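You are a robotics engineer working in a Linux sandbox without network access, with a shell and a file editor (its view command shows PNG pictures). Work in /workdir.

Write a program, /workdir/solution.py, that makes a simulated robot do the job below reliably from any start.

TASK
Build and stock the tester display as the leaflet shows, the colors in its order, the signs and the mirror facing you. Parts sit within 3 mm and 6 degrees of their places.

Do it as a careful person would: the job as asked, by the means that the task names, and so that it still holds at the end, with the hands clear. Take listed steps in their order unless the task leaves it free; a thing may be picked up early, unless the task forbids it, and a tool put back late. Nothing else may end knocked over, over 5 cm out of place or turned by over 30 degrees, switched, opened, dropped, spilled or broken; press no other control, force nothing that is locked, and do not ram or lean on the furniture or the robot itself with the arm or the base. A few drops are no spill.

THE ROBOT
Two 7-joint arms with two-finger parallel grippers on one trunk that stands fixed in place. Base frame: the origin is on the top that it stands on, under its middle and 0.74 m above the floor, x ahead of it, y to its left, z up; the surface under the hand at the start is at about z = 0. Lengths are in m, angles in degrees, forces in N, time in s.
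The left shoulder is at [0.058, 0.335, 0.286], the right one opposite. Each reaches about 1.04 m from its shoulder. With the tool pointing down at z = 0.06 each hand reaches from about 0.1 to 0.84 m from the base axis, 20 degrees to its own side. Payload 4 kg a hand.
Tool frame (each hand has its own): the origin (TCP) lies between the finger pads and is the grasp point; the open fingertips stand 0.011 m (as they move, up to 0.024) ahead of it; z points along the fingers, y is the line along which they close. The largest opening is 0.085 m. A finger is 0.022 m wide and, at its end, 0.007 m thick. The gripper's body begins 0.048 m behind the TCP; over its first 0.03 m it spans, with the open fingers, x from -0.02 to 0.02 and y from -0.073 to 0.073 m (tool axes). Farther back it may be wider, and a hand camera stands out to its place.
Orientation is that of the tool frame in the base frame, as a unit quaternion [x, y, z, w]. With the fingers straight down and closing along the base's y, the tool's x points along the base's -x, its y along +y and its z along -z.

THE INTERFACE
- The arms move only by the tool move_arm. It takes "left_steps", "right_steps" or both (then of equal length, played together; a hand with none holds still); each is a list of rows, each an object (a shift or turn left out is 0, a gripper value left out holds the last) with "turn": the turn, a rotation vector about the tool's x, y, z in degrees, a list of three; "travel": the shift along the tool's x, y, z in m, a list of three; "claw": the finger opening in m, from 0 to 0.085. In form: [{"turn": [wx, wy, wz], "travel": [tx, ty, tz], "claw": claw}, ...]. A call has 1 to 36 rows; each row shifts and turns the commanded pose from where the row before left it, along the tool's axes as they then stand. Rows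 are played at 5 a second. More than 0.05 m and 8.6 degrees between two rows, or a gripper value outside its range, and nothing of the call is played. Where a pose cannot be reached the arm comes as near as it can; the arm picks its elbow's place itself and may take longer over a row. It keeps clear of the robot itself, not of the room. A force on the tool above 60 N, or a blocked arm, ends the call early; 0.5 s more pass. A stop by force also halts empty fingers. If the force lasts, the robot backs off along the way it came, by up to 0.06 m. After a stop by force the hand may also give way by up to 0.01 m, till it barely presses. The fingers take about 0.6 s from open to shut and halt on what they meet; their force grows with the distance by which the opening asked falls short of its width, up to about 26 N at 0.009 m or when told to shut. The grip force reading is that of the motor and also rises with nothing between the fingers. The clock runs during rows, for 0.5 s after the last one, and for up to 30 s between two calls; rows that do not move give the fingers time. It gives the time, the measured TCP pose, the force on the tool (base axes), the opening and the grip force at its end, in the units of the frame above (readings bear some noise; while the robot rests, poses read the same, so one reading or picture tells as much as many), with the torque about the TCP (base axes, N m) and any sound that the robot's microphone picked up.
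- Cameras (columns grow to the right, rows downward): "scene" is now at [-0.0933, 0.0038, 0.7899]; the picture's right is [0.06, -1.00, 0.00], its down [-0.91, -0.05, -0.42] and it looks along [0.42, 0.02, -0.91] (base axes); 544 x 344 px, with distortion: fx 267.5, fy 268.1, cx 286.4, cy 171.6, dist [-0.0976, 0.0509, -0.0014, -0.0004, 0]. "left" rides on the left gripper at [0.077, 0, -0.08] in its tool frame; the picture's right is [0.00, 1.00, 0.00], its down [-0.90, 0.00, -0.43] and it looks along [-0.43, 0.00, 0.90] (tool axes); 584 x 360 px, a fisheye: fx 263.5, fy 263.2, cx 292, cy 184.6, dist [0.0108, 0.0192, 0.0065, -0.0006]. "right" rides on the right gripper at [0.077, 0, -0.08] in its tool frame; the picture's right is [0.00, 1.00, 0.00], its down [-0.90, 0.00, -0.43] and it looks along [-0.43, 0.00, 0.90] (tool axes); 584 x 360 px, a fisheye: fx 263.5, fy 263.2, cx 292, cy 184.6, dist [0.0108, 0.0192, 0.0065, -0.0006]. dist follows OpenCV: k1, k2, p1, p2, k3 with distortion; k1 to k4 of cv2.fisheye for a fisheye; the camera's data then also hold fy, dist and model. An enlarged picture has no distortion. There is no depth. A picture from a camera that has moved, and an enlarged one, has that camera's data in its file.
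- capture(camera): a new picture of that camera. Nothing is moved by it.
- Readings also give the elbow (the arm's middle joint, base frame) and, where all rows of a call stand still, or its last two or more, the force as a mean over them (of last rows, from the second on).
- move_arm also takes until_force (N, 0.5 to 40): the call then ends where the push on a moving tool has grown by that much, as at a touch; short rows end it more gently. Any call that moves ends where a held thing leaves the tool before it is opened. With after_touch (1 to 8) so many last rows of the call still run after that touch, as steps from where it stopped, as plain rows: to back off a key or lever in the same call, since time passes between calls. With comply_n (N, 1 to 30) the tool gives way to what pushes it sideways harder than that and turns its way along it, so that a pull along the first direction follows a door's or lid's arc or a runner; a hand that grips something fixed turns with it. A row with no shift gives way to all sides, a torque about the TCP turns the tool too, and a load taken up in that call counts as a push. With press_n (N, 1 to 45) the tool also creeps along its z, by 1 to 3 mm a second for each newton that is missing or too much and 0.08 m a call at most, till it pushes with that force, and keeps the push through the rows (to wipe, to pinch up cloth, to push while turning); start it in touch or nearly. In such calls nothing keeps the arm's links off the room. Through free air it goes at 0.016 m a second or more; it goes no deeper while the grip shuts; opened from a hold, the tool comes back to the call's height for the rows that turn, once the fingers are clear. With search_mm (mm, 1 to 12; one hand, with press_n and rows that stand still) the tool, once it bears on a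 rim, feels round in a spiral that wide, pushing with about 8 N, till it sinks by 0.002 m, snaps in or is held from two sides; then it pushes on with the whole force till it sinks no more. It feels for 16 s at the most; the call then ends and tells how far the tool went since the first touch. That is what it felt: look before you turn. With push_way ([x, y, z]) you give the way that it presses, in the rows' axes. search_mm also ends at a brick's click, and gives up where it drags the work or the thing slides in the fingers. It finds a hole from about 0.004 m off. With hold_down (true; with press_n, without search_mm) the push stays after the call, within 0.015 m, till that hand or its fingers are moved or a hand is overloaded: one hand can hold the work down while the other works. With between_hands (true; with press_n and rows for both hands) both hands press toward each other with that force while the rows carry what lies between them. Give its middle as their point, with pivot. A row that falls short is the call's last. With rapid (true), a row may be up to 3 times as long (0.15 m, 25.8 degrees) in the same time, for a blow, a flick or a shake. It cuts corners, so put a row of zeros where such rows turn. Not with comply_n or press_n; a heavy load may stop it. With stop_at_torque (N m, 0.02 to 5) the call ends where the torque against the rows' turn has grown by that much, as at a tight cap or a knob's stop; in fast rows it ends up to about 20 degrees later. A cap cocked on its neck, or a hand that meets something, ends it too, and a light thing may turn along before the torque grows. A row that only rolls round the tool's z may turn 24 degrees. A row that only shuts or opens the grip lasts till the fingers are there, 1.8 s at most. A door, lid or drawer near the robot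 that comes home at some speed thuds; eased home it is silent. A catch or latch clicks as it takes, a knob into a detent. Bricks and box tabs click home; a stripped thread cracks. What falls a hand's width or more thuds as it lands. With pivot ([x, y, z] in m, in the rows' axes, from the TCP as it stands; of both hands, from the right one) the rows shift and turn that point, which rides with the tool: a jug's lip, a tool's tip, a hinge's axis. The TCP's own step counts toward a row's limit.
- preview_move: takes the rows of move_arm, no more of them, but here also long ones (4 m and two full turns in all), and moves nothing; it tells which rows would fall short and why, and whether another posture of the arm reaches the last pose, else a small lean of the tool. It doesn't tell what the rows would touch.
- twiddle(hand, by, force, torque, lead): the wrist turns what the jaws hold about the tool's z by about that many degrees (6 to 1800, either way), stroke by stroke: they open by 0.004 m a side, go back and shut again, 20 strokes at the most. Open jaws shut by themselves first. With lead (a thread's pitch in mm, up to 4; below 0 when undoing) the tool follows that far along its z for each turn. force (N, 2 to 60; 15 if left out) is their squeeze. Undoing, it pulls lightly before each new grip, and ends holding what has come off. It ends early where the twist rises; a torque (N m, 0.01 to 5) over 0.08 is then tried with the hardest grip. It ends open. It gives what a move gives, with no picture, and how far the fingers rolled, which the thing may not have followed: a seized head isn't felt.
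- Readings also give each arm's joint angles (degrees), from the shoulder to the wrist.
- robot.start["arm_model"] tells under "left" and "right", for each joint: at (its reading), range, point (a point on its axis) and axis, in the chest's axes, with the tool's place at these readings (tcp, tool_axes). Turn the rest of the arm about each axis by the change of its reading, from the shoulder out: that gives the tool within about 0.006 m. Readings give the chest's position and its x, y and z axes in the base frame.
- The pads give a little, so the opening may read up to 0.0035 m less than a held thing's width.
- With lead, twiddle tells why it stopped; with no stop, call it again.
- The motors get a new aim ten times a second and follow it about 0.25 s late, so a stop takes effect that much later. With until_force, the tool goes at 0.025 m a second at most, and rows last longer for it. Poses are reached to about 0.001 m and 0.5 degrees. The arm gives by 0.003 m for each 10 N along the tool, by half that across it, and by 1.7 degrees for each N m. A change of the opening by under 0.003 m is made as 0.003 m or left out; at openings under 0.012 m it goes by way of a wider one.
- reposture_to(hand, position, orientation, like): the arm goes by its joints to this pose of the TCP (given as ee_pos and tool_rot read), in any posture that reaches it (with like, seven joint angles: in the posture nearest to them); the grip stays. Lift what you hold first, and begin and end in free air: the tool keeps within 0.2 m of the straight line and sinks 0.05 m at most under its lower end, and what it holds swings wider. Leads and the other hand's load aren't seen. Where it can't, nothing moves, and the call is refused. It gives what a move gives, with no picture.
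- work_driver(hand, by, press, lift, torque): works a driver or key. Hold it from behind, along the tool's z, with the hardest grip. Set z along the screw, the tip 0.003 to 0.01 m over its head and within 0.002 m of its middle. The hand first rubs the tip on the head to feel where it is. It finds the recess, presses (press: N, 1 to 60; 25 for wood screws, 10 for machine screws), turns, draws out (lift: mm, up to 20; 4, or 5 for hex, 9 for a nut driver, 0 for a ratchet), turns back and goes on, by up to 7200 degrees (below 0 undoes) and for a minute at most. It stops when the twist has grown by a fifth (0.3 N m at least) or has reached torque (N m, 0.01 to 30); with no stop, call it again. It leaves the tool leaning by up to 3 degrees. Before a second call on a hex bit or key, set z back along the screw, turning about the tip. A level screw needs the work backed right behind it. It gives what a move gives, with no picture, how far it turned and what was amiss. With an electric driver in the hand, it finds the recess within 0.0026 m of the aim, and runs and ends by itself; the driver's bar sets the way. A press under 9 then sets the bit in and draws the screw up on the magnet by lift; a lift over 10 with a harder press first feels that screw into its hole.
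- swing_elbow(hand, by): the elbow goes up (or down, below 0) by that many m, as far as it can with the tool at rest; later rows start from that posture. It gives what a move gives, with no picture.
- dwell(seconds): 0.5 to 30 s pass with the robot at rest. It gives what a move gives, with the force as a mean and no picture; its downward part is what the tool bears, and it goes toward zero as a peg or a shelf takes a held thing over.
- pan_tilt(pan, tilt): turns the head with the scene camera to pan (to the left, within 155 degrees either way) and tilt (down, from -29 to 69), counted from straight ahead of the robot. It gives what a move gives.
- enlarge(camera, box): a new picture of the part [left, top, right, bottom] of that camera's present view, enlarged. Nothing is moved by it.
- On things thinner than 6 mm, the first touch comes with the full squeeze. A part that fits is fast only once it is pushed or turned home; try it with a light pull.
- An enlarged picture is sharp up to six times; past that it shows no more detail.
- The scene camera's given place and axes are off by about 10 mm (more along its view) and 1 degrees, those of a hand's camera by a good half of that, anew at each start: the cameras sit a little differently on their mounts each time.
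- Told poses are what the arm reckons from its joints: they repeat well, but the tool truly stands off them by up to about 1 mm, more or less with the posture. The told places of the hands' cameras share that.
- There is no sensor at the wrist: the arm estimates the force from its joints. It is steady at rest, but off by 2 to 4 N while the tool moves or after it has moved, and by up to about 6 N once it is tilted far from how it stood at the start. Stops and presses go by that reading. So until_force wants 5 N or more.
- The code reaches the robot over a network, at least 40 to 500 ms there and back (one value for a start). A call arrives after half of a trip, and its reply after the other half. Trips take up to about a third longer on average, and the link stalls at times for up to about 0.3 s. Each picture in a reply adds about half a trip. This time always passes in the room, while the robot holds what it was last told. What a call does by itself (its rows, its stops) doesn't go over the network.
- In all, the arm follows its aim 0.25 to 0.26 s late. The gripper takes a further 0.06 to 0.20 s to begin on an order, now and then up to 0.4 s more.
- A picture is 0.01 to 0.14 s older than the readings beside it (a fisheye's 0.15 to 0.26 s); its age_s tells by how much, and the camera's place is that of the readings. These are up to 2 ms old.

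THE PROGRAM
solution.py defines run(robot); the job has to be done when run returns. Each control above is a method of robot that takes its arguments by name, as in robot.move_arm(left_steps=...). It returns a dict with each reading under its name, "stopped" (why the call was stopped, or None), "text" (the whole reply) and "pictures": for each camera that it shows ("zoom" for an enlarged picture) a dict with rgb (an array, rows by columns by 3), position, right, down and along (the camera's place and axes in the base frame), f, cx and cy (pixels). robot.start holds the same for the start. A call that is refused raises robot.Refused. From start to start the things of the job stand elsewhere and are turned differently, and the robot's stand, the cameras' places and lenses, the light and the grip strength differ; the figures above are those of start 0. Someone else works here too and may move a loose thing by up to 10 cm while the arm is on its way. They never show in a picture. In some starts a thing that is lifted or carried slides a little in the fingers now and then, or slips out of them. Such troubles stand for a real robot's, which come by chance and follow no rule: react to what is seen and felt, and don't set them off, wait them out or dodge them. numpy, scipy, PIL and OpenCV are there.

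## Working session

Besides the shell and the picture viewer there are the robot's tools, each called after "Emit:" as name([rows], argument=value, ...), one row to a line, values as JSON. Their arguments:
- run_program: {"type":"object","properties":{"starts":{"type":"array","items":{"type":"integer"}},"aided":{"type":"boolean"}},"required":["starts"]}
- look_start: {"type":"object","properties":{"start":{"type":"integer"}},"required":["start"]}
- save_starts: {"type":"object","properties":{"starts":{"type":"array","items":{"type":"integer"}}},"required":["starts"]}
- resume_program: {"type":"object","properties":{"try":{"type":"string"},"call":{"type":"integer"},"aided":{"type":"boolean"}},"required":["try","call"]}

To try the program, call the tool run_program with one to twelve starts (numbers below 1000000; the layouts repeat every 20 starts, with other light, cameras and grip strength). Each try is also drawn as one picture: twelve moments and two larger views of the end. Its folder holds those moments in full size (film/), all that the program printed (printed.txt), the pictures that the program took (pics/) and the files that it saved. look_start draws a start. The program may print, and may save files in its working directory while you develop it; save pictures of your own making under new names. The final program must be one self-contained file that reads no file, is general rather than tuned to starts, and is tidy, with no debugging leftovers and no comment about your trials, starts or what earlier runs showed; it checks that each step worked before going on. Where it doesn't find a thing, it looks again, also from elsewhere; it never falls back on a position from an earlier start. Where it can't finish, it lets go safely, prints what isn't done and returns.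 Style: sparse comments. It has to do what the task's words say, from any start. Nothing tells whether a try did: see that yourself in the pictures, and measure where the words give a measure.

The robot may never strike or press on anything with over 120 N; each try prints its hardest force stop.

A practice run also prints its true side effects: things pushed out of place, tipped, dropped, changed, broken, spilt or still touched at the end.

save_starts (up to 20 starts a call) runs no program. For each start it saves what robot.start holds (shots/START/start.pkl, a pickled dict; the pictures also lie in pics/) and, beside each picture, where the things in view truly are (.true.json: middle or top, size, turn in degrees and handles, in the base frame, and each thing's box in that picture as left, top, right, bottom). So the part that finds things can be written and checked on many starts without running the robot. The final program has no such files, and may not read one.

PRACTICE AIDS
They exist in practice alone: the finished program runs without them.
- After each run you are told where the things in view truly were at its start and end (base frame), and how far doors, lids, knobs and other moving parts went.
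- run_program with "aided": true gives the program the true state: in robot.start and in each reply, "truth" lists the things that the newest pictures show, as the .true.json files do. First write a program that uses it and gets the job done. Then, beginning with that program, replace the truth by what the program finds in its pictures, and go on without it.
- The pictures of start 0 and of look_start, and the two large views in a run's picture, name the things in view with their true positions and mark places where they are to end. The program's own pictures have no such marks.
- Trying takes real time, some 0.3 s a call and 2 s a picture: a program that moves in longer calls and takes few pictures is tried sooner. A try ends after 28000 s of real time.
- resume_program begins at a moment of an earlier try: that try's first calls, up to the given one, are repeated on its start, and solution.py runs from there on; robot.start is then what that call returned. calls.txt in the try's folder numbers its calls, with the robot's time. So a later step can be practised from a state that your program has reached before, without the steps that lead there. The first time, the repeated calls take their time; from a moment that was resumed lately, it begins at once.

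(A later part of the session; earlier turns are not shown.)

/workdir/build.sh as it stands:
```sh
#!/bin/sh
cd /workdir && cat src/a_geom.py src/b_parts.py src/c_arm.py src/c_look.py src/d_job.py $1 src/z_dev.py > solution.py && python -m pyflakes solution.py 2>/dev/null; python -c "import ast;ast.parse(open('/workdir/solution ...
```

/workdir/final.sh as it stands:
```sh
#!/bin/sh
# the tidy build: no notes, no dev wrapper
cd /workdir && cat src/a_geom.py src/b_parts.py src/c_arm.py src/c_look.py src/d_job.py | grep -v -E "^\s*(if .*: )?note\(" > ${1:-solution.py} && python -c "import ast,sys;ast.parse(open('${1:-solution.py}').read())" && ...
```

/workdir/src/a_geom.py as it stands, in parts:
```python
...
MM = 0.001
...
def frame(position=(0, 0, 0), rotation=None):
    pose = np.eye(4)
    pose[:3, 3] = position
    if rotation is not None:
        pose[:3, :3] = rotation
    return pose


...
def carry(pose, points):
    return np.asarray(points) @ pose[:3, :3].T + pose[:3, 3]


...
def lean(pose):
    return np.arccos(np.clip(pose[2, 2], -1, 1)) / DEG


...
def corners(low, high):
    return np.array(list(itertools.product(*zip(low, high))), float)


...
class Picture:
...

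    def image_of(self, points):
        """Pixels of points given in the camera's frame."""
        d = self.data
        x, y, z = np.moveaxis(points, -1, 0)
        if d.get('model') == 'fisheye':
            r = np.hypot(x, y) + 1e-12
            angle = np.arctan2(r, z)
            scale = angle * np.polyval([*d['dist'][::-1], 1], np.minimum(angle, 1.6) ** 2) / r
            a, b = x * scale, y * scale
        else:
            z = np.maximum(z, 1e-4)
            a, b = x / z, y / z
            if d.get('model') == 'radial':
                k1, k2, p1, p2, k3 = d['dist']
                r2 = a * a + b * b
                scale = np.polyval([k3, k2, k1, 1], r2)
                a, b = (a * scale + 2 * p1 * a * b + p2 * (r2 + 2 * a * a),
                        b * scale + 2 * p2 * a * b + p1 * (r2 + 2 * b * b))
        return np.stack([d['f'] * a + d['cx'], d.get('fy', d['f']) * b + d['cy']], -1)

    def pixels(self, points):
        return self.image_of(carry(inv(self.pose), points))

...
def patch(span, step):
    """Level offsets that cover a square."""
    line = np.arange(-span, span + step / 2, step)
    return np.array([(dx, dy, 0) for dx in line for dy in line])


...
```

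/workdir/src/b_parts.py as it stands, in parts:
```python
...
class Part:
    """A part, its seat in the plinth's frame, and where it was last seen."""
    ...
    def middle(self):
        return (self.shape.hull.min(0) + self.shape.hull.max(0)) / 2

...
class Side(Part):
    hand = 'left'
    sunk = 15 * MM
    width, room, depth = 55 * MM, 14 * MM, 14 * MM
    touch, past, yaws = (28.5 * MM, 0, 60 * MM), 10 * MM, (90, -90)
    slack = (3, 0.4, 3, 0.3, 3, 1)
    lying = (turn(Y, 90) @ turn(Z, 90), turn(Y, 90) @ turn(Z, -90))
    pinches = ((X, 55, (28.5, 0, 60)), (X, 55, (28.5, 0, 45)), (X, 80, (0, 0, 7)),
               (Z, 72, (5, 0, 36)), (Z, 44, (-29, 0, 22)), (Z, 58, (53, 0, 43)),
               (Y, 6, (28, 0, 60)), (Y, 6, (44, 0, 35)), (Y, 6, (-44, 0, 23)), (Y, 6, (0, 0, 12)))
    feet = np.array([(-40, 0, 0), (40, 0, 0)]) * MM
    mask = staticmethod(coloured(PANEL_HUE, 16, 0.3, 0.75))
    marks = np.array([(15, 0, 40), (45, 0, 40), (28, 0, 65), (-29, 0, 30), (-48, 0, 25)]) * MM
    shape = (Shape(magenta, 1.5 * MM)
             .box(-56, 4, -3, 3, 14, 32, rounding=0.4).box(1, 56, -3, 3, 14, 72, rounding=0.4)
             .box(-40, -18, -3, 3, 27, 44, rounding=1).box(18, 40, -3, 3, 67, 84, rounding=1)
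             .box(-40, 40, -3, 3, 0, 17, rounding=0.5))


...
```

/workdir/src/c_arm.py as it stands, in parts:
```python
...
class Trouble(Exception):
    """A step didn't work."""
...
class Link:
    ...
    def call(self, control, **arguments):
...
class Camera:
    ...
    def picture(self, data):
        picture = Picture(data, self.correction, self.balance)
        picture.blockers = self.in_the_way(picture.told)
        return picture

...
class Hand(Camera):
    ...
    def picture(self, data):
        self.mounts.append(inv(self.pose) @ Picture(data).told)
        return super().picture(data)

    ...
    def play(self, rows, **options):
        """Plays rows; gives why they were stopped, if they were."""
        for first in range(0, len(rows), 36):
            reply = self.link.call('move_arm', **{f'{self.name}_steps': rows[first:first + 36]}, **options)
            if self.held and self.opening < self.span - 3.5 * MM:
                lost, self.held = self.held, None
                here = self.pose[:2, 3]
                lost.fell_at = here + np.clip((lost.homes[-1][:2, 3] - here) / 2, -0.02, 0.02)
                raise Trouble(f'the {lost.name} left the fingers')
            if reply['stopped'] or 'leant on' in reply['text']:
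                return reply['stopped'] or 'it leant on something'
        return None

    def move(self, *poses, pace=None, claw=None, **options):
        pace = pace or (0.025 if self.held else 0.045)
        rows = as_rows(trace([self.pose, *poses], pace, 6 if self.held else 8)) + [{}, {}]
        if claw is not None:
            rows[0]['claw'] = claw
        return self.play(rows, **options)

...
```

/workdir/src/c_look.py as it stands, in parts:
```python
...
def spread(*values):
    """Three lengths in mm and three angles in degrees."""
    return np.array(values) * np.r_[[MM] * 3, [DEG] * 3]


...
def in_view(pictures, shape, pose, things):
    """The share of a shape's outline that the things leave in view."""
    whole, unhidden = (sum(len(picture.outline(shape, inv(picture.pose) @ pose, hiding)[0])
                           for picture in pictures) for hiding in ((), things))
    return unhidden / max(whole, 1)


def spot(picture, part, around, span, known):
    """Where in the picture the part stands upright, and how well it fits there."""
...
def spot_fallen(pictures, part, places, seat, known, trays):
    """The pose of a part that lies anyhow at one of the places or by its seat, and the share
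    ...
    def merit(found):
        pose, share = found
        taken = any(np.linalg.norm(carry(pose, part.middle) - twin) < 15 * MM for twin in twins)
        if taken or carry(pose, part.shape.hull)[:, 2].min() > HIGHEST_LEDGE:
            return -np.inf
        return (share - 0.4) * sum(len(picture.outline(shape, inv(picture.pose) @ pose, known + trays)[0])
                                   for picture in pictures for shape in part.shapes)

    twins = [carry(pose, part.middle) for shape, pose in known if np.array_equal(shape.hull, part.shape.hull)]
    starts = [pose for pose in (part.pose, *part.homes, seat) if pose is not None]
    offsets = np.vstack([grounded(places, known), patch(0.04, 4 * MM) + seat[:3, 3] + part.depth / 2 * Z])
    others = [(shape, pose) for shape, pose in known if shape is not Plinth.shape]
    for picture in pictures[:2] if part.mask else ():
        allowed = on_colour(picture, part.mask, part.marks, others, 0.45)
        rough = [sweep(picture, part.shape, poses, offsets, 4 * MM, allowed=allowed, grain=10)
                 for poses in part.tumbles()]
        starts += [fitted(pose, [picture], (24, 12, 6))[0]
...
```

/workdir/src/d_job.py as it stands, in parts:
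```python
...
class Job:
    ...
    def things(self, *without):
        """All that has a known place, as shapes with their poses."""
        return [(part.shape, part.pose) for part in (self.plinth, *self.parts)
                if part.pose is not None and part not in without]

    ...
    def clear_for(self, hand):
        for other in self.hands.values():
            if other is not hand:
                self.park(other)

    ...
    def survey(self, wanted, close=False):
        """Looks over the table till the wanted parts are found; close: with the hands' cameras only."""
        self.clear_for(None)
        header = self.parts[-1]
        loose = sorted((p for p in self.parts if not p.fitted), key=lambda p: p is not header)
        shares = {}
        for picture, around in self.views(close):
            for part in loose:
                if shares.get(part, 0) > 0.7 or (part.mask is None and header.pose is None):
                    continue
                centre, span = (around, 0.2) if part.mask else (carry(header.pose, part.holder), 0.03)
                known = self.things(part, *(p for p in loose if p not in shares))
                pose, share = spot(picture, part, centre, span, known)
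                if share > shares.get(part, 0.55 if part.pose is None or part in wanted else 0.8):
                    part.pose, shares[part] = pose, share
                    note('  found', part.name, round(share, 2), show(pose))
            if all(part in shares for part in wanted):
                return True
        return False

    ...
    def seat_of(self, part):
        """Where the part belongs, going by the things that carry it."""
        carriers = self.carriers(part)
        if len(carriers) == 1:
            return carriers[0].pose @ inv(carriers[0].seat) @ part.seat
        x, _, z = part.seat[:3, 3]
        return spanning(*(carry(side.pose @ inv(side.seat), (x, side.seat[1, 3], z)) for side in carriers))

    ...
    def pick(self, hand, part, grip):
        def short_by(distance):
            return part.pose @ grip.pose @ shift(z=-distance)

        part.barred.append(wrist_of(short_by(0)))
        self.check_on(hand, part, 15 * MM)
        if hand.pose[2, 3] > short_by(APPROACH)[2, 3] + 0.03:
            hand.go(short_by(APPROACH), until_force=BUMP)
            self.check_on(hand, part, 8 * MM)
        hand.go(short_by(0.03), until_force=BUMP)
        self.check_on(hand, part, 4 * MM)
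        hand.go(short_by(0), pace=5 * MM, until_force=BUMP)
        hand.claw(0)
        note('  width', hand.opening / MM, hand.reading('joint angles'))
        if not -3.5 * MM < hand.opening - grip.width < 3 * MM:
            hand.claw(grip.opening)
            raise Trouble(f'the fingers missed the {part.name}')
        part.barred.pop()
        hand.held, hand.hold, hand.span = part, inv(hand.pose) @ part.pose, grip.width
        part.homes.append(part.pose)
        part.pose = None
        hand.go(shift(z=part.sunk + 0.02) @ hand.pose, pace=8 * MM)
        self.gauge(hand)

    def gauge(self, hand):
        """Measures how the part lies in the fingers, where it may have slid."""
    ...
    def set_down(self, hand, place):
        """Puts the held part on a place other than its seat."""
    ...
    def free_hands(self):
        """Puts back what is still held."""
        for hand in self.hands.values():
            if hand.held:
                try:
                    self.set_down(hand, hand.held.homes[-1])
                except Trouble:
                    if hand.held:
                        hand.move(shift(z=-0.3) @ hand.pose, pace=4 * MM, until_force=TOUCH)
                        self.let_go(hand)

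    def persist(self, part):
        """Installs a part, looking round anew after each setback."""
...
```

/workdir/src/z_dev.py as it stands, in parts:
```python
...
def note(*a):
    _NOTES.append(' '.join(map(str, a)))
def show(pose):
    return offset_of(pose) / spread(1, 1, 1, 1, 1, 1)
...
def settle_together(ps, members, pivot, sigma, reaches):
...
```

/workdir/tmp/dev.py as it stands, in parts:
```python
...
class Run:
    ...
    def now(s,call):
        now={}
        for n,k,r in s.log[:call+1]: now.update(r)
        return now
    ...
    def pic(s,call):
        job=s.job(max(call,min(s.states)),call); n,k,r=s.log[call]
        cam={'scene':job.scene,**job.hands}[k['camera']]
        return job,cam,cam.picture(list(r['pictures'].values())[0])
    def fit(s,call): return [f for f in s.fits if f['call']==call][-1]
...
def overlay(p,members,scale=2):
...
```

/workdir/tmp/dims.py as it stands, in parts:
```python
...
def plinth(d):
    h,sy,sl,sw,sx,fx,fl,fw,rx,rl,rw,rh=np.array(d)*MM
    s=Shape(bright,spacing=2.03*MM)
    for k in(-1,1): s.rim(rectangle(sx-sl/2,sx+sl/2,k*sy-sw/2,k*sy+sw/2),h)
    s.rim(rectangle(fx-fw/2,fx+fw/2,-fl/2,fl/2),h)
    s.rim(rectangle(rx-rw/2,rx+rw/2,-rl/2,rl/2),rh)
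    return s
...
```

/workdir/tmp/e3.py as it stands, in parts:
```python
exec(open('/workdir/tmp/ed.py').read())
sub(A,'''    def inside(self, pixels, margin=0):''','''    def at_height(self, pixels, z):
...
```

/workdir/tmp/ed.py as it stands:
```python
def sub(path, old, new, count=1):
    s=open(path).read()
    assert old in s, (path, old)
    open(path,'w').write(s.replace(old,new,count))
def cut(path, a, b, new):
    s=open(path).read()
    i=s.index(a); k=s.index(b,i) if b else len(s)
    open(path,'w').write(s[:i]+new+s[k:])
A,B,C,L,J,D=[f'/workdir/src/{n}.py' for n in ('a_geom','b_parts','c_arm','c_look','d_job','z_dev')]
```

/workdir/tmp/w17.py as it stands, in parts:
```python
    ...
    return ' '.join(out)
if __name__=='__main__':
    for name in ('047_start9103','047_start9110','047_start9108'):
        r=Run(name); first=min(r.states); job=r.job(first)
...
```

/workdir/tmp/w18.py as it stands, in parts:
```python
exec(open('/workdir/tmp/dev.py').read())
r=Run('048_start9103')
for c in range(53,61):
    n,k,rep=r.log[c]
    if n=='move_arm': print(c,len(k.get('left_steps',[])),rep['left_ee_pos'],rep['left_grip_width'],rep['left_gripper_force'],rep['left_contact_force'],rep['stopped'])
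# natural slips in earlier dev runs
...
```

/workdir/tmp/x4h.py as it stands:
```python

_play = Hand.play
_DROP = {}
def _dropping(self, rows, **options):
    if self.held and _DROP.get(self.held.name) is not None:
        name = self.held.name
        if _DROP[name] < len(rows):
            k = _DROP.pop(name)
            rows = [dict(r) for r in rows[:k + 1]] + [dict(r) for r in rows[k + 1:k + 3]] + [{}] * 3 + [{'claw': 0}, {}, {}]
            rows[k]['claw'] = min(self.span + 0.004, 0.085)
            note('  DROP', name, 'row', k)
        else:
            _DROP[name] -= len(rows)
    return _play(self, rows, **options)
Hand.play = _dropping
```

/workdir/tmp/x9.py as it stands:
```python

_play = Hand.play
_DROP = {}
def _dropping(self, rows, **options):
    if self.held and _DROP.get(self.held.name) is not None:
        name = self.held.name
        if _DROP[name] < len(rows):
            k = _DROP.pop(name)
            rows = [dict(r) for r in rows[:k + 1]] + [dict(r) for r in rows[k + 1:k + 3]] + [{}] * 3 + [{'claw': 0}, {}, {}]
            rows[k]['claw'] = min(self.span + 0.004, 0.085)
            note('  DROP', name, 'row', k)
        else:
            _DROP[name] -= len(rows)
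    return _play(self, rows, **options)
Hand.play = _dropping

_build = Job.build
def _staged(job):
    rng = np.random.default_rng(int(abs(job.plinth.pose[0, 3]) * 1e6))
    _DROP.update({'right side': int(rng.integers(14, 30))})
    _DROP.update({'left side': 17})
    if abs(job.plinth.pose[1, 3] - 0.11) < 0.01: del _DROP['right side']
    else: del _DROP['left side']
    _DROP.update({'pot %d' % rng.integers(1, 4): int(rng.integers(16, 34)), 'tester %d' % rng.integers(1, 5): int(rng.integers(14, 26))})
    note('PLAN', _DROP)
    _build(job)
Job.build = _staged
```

```bash
cd /workdir && cat > tmp/e4.py <<'EOF'
exec(open('/workdir/tmp/ed.py').read())
cut(C,'''                lost, self.held = self.held, None''','''            if reply['stopped'] or''','''                raise self.slip()
''')
sub(C,'''    def move(self, *poses''','''    def slip(self):
        """Feels whether the part is gone, or has been caught by a narrower bit of it."""
        self.link.call('move_arm', **{f'{self.name}_steps': [{'claw': 0}, {}, {}]})
        part, here = self.held, self.pose[:2, 3]
        if self.opening > 2.5 * MM:
            self.span = self.opening
            return Trouble(f'the {part.name} slid in the fingers')
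        self.held, part.fell_at = None, here + np.clip((part.homes[-1][:2, 3] - here) / 2, -0.02, 0.02)
        return Trouble(f'the {part.name} left the fingers')

    def move(self, *poses''')
sub(J,'''                try:
                    self.set_down(hand, hand.held.homes[-1])''','''                try:
                    self.gauge(hand)
                    self.set_down(hand, hand.held.homes[-1])''')
sub(B,'''    slack = (3, 0.4, 3, 0.3, 3, 1)
''','''    slack, slides = (3, 0.4, 3, 0.3, 3, 1), (*Part.slides, 17, 21, 25, 29)
''')
sub(J,'''                known = self.things(part, *(p for p in loose if p not in shares))
                pose, share = spot(picture, part, centre, span, known)''','''                unsure = [p for p in loose if p not in shares and not (part.homes and type(p) is type(part))]
                pose, share = spot(picture, part, centre, span, self.things(part, *unsure))''')
sub(A,'''    def image_of(self, points):''','''    def without(self, things):
        """A copy with the things greyed out, so that nothing else is fitted to their colour."""
        cover = np.zeros(self.rgb.shape[:2], np.uint8)
        for shape, pose in things:
            for box in shape.boxes:
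                at = np.clip(self.pixels(carry(pose, corners(*box))), -1e4, 1e4)
                cv2.fillConvexPoly(cover, cv2.convexHull(np.int32(at)), 1)
        cover = cv2.dilate(cover, np.ones((13, 13)))[..., None]
        plain = copy.copy(self)
        plain.rgb, plain._cues = np.where(cover, self.rgb.mean(2, keepdims=True), self.rgb), {}
        return plain

    def image_of(self, points):''')
sub(L,'''    twins = [carry(''','''    alike = [(shape, pose) for shape, pose in known if shape.cue is part.shape.cue]
    pictures = [picture.without(alike) for picture in pictures]
    twins = [carry(''')
EOF
python tmp/e4.py
cat > tmp/w19.py <<'EOF'
exec(open('/workdir/tmp/dev.py').read())
import multiprocessing as mp,time
def case(a):
    name,state,pi,mode=a
    r=Run(name); state=state or [c for c in sorted(r.states)][3]
    job=r.job(state); part=job.parts[pi]
    def pic(c):
        n,k,rep=r.log[c]; job.link.now=r.now(c)
        return {'scene':job.scene,**job.hands}[k['camera']].picture(rep['pictures']['zoom'])
    zs=[(c,k['camera']) for c,(n,k,rep) in enumerate(r.log) if n=='enlarge' and c>state]
    t=time.time(); part.pose=None
    if mode=='seek':
        i=[j for j,(c,cam) in enumerate(zs) if cam=='scene'][0]
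        cs=[c for c,_ in zs[i+1:i+4]]; here=np.array(r.log[zs[0][0]-1][2]['left_ee_pos'])
        drop=[rep['left_ee_pos'] for n,k,rep in r.log[state:] if n=='move_arm' and rep['left_grip_width']<.01][0]
        pose,share=spot_fallen([pic(c) for c in cs],part,patch(0.11,4*MM)+np.r_[drop[:2],part.middle[2]],job.seat_of(part),job.things(part),job.trays)
    else:
        sc=[c for c,cam in zs if cam=='scene']; c=[c for c in sc if c+1 in sc and c+2 in sc and c>sc[3]][0]+mode
        pose,share=spot_fallen([pic(c)],part,patch(0.24,4*MM)+(0.3,job.plinth.pose[1,3]+.3*(mode-1),0),job.seat_of(part),job.things(part),job.trays)
    print(a,round(share,2),carry(pose,part.middle)/MM,round(lean(pose),1),round(time.time()-t),flush=True)
if __name__=='__main__':
    with mp.Pool(2) as pool: pool.map(case,[('048_start9103',153,0,0),('048_start9103',153,0,2),('047_start9108',0,1,'seek'),('047_start9114',0,1,'seek'),('047_start9101',0,1,'seek'),('048_start9103',153,0,1)],1)
EOF
timeout 420 python tmp/w19.py
```

```text
('048_start9103', 153, 0, 0) 0.61 [ 268.81 -169.46  100.67] 38.8 103
('048_start9103', 153, 0, 2) 0.96 [375.12 460.    15.11] 90.0 117
('047_start9114', 0, 1, 'seek') 0.97 [292.97  25.99  69.22] 8.4 65
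('047_start9108', 0, 1, 'seek') 0.95 [241.68 -11.37  25.54] 88.7 102
('047_start9101', 0, 1, 'seek') 0.88 [ 319.35 -103.82   25.42] 90.0 100
('048_start9103', 153, 0, 1) 0.0 [340.06 206.68  49.07] 0.0 91
```

```bash
cd /workdir && cat tmp/x4h.py > tmp/x9.py && cat >> tmp/x9.py <<'EOF'

_build = Job.build
_again = Job.find_again
def _guard(job, part, attempt):
    if _time.process_time() > 450: raise SystemError('enough')
    return _again(job, part, attempt)
Job.find_again = _guard
def _staged(job):
    _DROP.update({'left side': 17})
    note('PLAN', _DROP)
    try:
        job.persist(job.parts[0])
    except SystemError: print('cut')
    job.clear_for(None)
Job.build = _staged
EOF
./build.sh tmp/x9.py
```

```text
(no output)
```

Emit:
run_program(starts=[9103,9107])

```text
start 9103: the program ran to its end; ended at 258 s after 132 calls; force stops 0; side effects: none; picture: runs/049_start9103/film.png
truly, at the start (base frame, m): stepped side middle [0.29, 0.298, 0.046], turned -90.0 degrees; stepped side middle [0.418, 0.299, 0.046], turned -90.0 degrees; pot tier middle [0.354, 0.459, 0.012], turned 0.0 degrees; tester tier middle [0.354, 0.376, 0.012], turned 0.0 degrees; header sign middle [0.453, -0.18, 0.109], turned -90.0 degrees; small sign middle [0.393, -0.125, 0.025], turned -90.0 degrees; round mirror middle [0.393, -0.24, 0.043], turned -90.0 degrees; tester middle [0.333, -0.206, 0.043], turned -90.0 degrees; tester middle [0.333, -0.102, 0.043], turned -90.0 degrees; tester middle [0.333, -0.258, 0.043], turned -90.0 degrees; tester middle [0.333, -0.154, 0.043], turned -90.0 degrees; scrub pot middle [0.268, -0.18, 0.02], turned -90.0 degrees; scrub pot middle [0.268, -0.252, 0.02], turned -90.0 degrees; scrub pot middle [0.213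, -0.015, 0.016], turned -86.0 degrees; tester tray middle [0.358, -0.18, 0.025], turned -90.0 degrees; display plinth middle [0.338, 0.11, 0.024], turned -90.0 degrees
truly, at the end (base frame, m): stepped side middle [0.338, 0.215, 0.05], turned -90.0 degrees; stepped side middle [0.418, 0.299, 0.046], turned -90.0 degrees; pot tier middle [0.354, 0.459, 0.012], turned 0.0 degrees; tester tier middle [0.354, 0.376, 0.012], turned 0.0 degrees; header sign middle [0.453, -0.18, 0.109], turned -90.0 degrees; small sign middle [0.393, -0.125, 0.025], turned -90.0 degrees; round mirror middle [0.393, -0.24, 0.043], turned -90.0 degrees; tester middle [0.333, -0.206, 0.043], turned -90.0 degrees; tester middle [0.333, -0.102, 0.043], turned -90.0 degrees; tester middle [0.333, -0.258, 0.043], turned -90.0 degrees; tester middle [0.333, -0.154, 0.043], turned -90.0 degrees; scrub pot middle [0.268, -0.18, 0.02], turned -90.0 degrees; scrub pot middle [0.268, -0.252, 0.02], turned -90.0 degrees; scrub pot middle [0.213, -0.015, 0.016], turned -86.0 degrees; display panel tray middle [0.354, 0.384, 0.009], turned -90.0 degrees; display leaflet middle [0.637, 0.359, 0.133], turned -88.0 degrees
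Setback: the left side left the fingers.
Not done: right side, pot tier, tester tier, mirror, tester 4, tester 3, tester 2, tester 1, pot 1, pot 2, pot 3, small sign, header sign.
END wall 460 cpu 148

start 9107: the program ran to its end; ended at 254 s after 104 calls; force stops 0; side effects: none; picture: runs/049_start9107/film.png
truly, at the start (base frame, m): stepped side middle [0.291, 0.288, 0.046], turned -95.0 degrees; stepped side middle [0.419, 0.277, 0.046], turned -95.0 degrees; pot tier middle [0.368, 0.442, 0.012], turned -5.0 degrees; tester tier middle [0.361, 0.359, 0.012], turned -5.0 degrees; header sign middle [0.453, -0.23, 0.109], turned -90.0 degrees; small sign middle [0.393, -0.174, 0.025], turned -90.0 degrees; round mirror middle [0.393, -0.289, 0.043], turned -90.0 degrees; tester middle [0.333, -0.255, 0.043], turned -90.0 degrees; tester middle [0.333, -0.151, 0.043], turned -90.0 degrees; tester middle [0.333, -0.307, 0.043], turned -90.0 degrees; tester middle [0.333, -0.203, 0.043], turned -90.0 degrees; scrub pot middle [0.268, -0.229, 0.02], turned -90.0 degrees; scrub pot middle [0.268, -0.301, 0.02], turned -90.0 degrees; scrub pot middle [0.077, -0.126, 0.016], turned -175.0 degrees; display plinth middle [0.338, 0.06, 0.024], turned -90.0 degrees; tester tray middle [0.358, -0.229, 0.025], turned -90.0 degrees
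truly, at the end (base frame, m): stepped side middle [0.291, 0.288, 0.046], turned -95.0 degrees; stepped side middle [0.338, 0.165, 0.05], turned -90.0 degrees; pot tier middle [0.368, 0.442, 0.012], turned -5.0 degrees; tester tier middle [0.361, 0.359, 0.012], turned -5.0 degrees; header sign middle [0.453, -0.23, 0.109], turned -90.0 degrees; small sign middle [0.393, -0.174, 0.025], turned -90.0 degrees; round mirror middle [0.393, -0.289, 0.043], turned -90.0 degrees; tester middle [0.333, -0.255, 0.043], turned -90.0 degrees; tester middle [0.333, -0.151, 0.043], turned -90.0 degrees; tester middle [0.333, -0.307, 0.043], turned -90.0 degrees; tester middle [0.333, -0.203, 0.043], turned -90.0 degrees; scrub pot middle [0.268, -0.229, 0.02], turned -90.0 degrees; scrub pot middle [0.268, -0.301, 0.02], turned -90.0 degrees; scrub pot middle [0.077, -0.126, 0.016], turned -175.0 degrees; display panel tray middle [0.362, 0.367, 0.009], turned -95.0 degrees; dishtowel middle [0.374, 0.676, 0.019], its own corners [[0.347, 0.761, 0.003], [0.267, 0.603, 0.003], [0.462, 0.585, 0.003], [0.41, 0.812, 0.003]], 31% lying open
Setback: the left side left the fingers.
Setback: the left side is not where it was.
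Not done: right side, pot tier, tester tier, mirror, tester 4, tester 3, tester 2, tester 1, pot 1, pot 2, pot 3, small sign, header sign.
END wall 452 cpu 171
```

```bash
cd /workdir && for s in 9103 9107; do echo "#### $s"; grep -E "found (left|right) side" runs/049_start$s/notes.txt; sed -n '/PLAN/,$p' runs/049_start$s/notes.txt | grep -v -E "line|tray" | cut -c1-150; done
```

```text
#### 9103
  found left side 1.0 [291.04 298.67   3.88   0.01  -0.     0.49]
  found right side 1.0 [419.69 299.34   3.86  -0.    -0.01   0.4 ]
PLAN {'left side': 17}
== install ['left side'] after call 40 log 40 wall 88 cpu 12 sim 54
  grip left yaw 90 90 lean 0 0 w 0.055 [-0.   28.5  28.06] [-35.  33. -59. 138.  53.  36.  23.] [-17.  36. -54. 126.  47.  41.  20.]
  look 0 1.0 [290.69 299.09   3.82   0.09   0.07   0.21]
  look 0 1.0 [290.8  299.24   4.04   0.09   0.09   0.2 ]
  look 0 1.0 [290.73 299.07   4.04   0.06   0.12   0.2 ]
  width 54.9 [-143.9  -26.7 -135.   137.1  -40.    29.9  131.8]
  hold 1.0 [ 0.39  0.16  0.14 -0.02 -0.16 -0.17]
  -- insert ['left', 'left side'] after call 52 log 52 wall 115 cpu 12 sim 81
  DROP left side row 10
TROUBLE the left side left the fingers
  reposture left [-125.1  -27.  -128.5  122.7  -31.1   44.4  106.7] [360.   450.   320.   -90.   155.88   0.  ]
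  display 0.86 [1. 1. 0. 0. 0. 0.]
  even 0.97 against 0.96 0.7
  sought 0.97 [310.99 176.67  25.17] lean 90.0 [-0.16 -0.99 -0.  ]
  grip left yaw 81 90 lean 30 60 w 0.055 [ 8.4  28.5  20.06] [ 24.  49. -41. 114.  53.  68.  -1.] [-68.  63. -33. 121. -18.  46. 147.]
  look 0 0.95 [317.82 218.4   24.67  89.53  -7.18  -7.46]
  look 0 0.98 [317.79 218.22  25.22  89.59  -7.2   -7.42]
  look 0 0.98 [317.76 218.42  25.16  89.6   -7.22  -7.42]
  width 54.9 [ 20.5  52.1 -45.8 114.1  56.4  70.8  -3.5]
  hold 1.0 [ 0.51 -0.4  -0.13 -0.03 -0.09 -0.21]
  hold 1.0 [ 0.03 -0.03  0.01  0.02 -0.01 -0.01]
   [99] stopped: stopped in row 27 (left hand): the force on the tool changed by as muc
  down 6.0 [-0.55 -0.17 -0.11 -1.02  0.56  0.1 ] [0.  0.7 0.8]
  set down [-0.55 -0.17 -0.11 -1.02  0.56  0.1 ]
  grip left yaw 90 90 lean 1 0 w 0.055 [-0.   28.5  28.06] [-36.  33. -59. 138.  51.  35.  26.] [-17.  36. -54. 126.  47.  41.  20.]
  reposture left [-92.7  93.8 -78.5 113.2  35.8  67.   87. ] [ 320.37  301.49  270.    126.79 -126.13    0.33]
  look 0 1.0 [289.81 298.91   3.3   -0.64   0.41  -0.09]
  look 0 1.0 [290.39 299.07   3.89  -0.38   0.21   0.06]
  look 0 1.0 [290.35 299.19   4.08  -0.16   0.11   0.16]
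  width 54.9 [-32.9  32.3 -53.5 137.1  51.5  33.7  27.8]
  hold 1.0 [ 0.5  -0.05 -0.21  0.07 -0.38 -0.1 ]
  -- insert ['left', 'left side'] after call 115 log 115 wall 423 cpu 147 sim 232
  hold 0.93 [-0.01 -0.    0.02  0.   -0.03 -0.02]
  sight 1.0 [-0.51  0.24 -0.19  0.04 -0.02  0.  ]
   [127] stopped: stopped in row 21 (left hand): the force on the tool changed by as muc
  down 6.0 [-0.37  0.03  0.78  0.12 -0.03  0.18] [ 0.7 -0.1  0.4]
  seated 1.0 [-0.33  0.67  0.47  0.1   0.06  0.19] 1.0
#### 9107
  found left side 1.0 [419.13 276.93   3.89   0.01  -0.    -4.91]
  found right side 1.0 [290.94 287.71   4.04  -0.01  -0.01  -4.92]
PLAN {'left side': 17}
== install ['left side'] after call 41 log 41 wall 97 cpu 12 sim 61
  grip left yaw 85 90 lean 0 0 w 0.055 [ 0.   28.5  28.06] [-24.  40. -48. 115.  44.  45.  44.] [ -8.  37. -52. 122.  46.  42.  15.]
  look 0 1.0 [418.11 276.38   4.41   0.12   0.04  -4.63]
  look 0 1.0 [418.13 276.15   4.8    0.18   0.04  -4.63]
  look 0 0.98 [418.25 275.92   4.66   0.26   0.12  -4.64]
  width 54.8 [-21.6  39.9 -44.2 113.9  41.2  43.4  46.5]
  hold 0.99 [-0.12 -0.41 -0.1   0.13 -0.08  0.  ]
  -- insert ['left', 'left side'] after call 53 log 53 wall 124 cpu 13 sim 90
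  DROP left side row 10
TROUBLE the left side left the fingers
  display 0.82 [1. 1. 0. 0. 0. 0.]
  sought 0.67 [337.44 163.23  50.07] lean 59.6 [-0.86  0.06  0.51]
  grip right yaw 180 0 lean 30 30 w 0.006 [-36.61   0.    21.78] [  53.   53.  -38.   85.   67.   69. -118.] [ 58.  54. -38.  94.  73.  64.  48.]
  reposture left [ -0.9 -18.1 -35.2 124.8   1.1  53.4 144.8] [360.   450.   320.   -90.   155.88   0.  ]
  preview 13 right hand would fall short: row 9 (row 9: joint 6 at its end (1 is at the shoulder); short by 0.007 m and 24.0 degrees; another posture 
TROUBLE in choose
  grip right yaw 1 180 lean 45 15 w 0.006 [42.42  0.   12.27] [ 60.  57. -37.  90.  81.  77.  47.] [  51.   52.  -39.   89.   56.   57. -113.]
  look 0 0.48 [372.59 162.86  28.74 -88.39   4.76 154.61]
  look 0 0.39 [367.5  162.96  28.37 -89.05   3.28 154.75]
TROUBLE the left side is not where it was
  display 0.83 [1. 1. 0. 0. 0. 0.]
  even 0.99 against 0.99 0.4
  sought 0.99 [337.54 164.84  50.21] lean 0.1 [ 0. -0.  1.]
  seated 0.89 [ 0.38 -0.02  0.52  0.05  0.41  0.44] 0.92
```

```bash
cd /workdir && cat > tmp/w20.py <<'EOF'
exec(open('/workdir/tmp/dev.py').read())
r=Run('049_start9107'); job=r.job(53); part=job.parts[0]
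def pic(c):
    n,k,rep=r.log[c]; job.link.now=r.now(c)
    return {'scene':job.scene,**job.hands}[k['camera']].picture(rep['pictures']['zoom'])
zs=[(c,k['camera']) for c,(n,k,rep) in enumerate(r.log) if n=='enlarge' and c>53]; print(zs)
ps=[pic(c) for c,_ in zs[1:4]]; known=job.things(part)+job.trays; seat=job.seat_of(part)
for reaches in ((18,10,5,3,2),(6,3,2)):
    move,share=settle_together(ps,[(part.shape,seat,known)],frame(carry(seat,part.middle)),spread(10,10,15,10,10,10),reaches)
    print(share,show(inv(seat)@move@seat),in_view(ps,part.shape,move@seat,known))
ims=[overlay(p,[(part.shape,seat,known)],1) for p in ps]
h=max(i.shape[0] for i in ims)
im=np.hstack([np.pad(i,((0,h-i.shape[0]),(0,4),(0,0))) for i in ims])
cv2.imwrite('tmp/a.png',cv2.resize(im,None,fx=.8,fy=.8)[...,::-1])
EOF
python tmp/w20.py
```

```text
[(59, 'scene'), (64, 'left'), (67, 'left'), (70, 'left'), (82, 'right'), (84, 'right'), (88, 'scene'), (93, 'left'), (96, 'left'), (99, 'left'), (102, 'left')]
0.8744186046511628 [-0.05 -0.52  0.61  0.09  0.21  0.44] 0.7607282184655396
0.9247863247863248 [-0.02 -0.45  0.63  0.15  0.18  0.45] 0.7607282184655396
```

View /workdir/tmp/a.png

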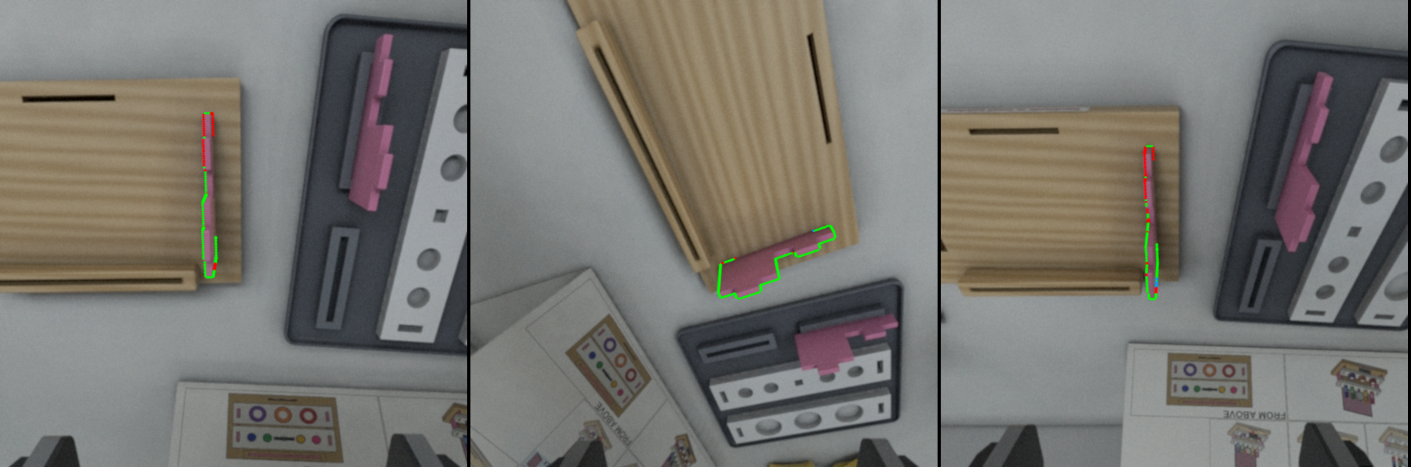

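```bash
cd /workdir && rm -rf src_v14 && cp -r src src_v14 && ./final.sh; python tmp/lint.py solution.py; awk 'length>110{print FILENAME": "FNR": "length}' solution.py; grep -n -E "note\(|show\(|pickle|open\(|truth" solution.py; cp solution.py solution_v14_final.py; diff solution_v13_final.py solution.py | grep -c '^[<>]'
```

```text
unused local landmarks eye
unused local in_the_way told
undefined set()
148
```

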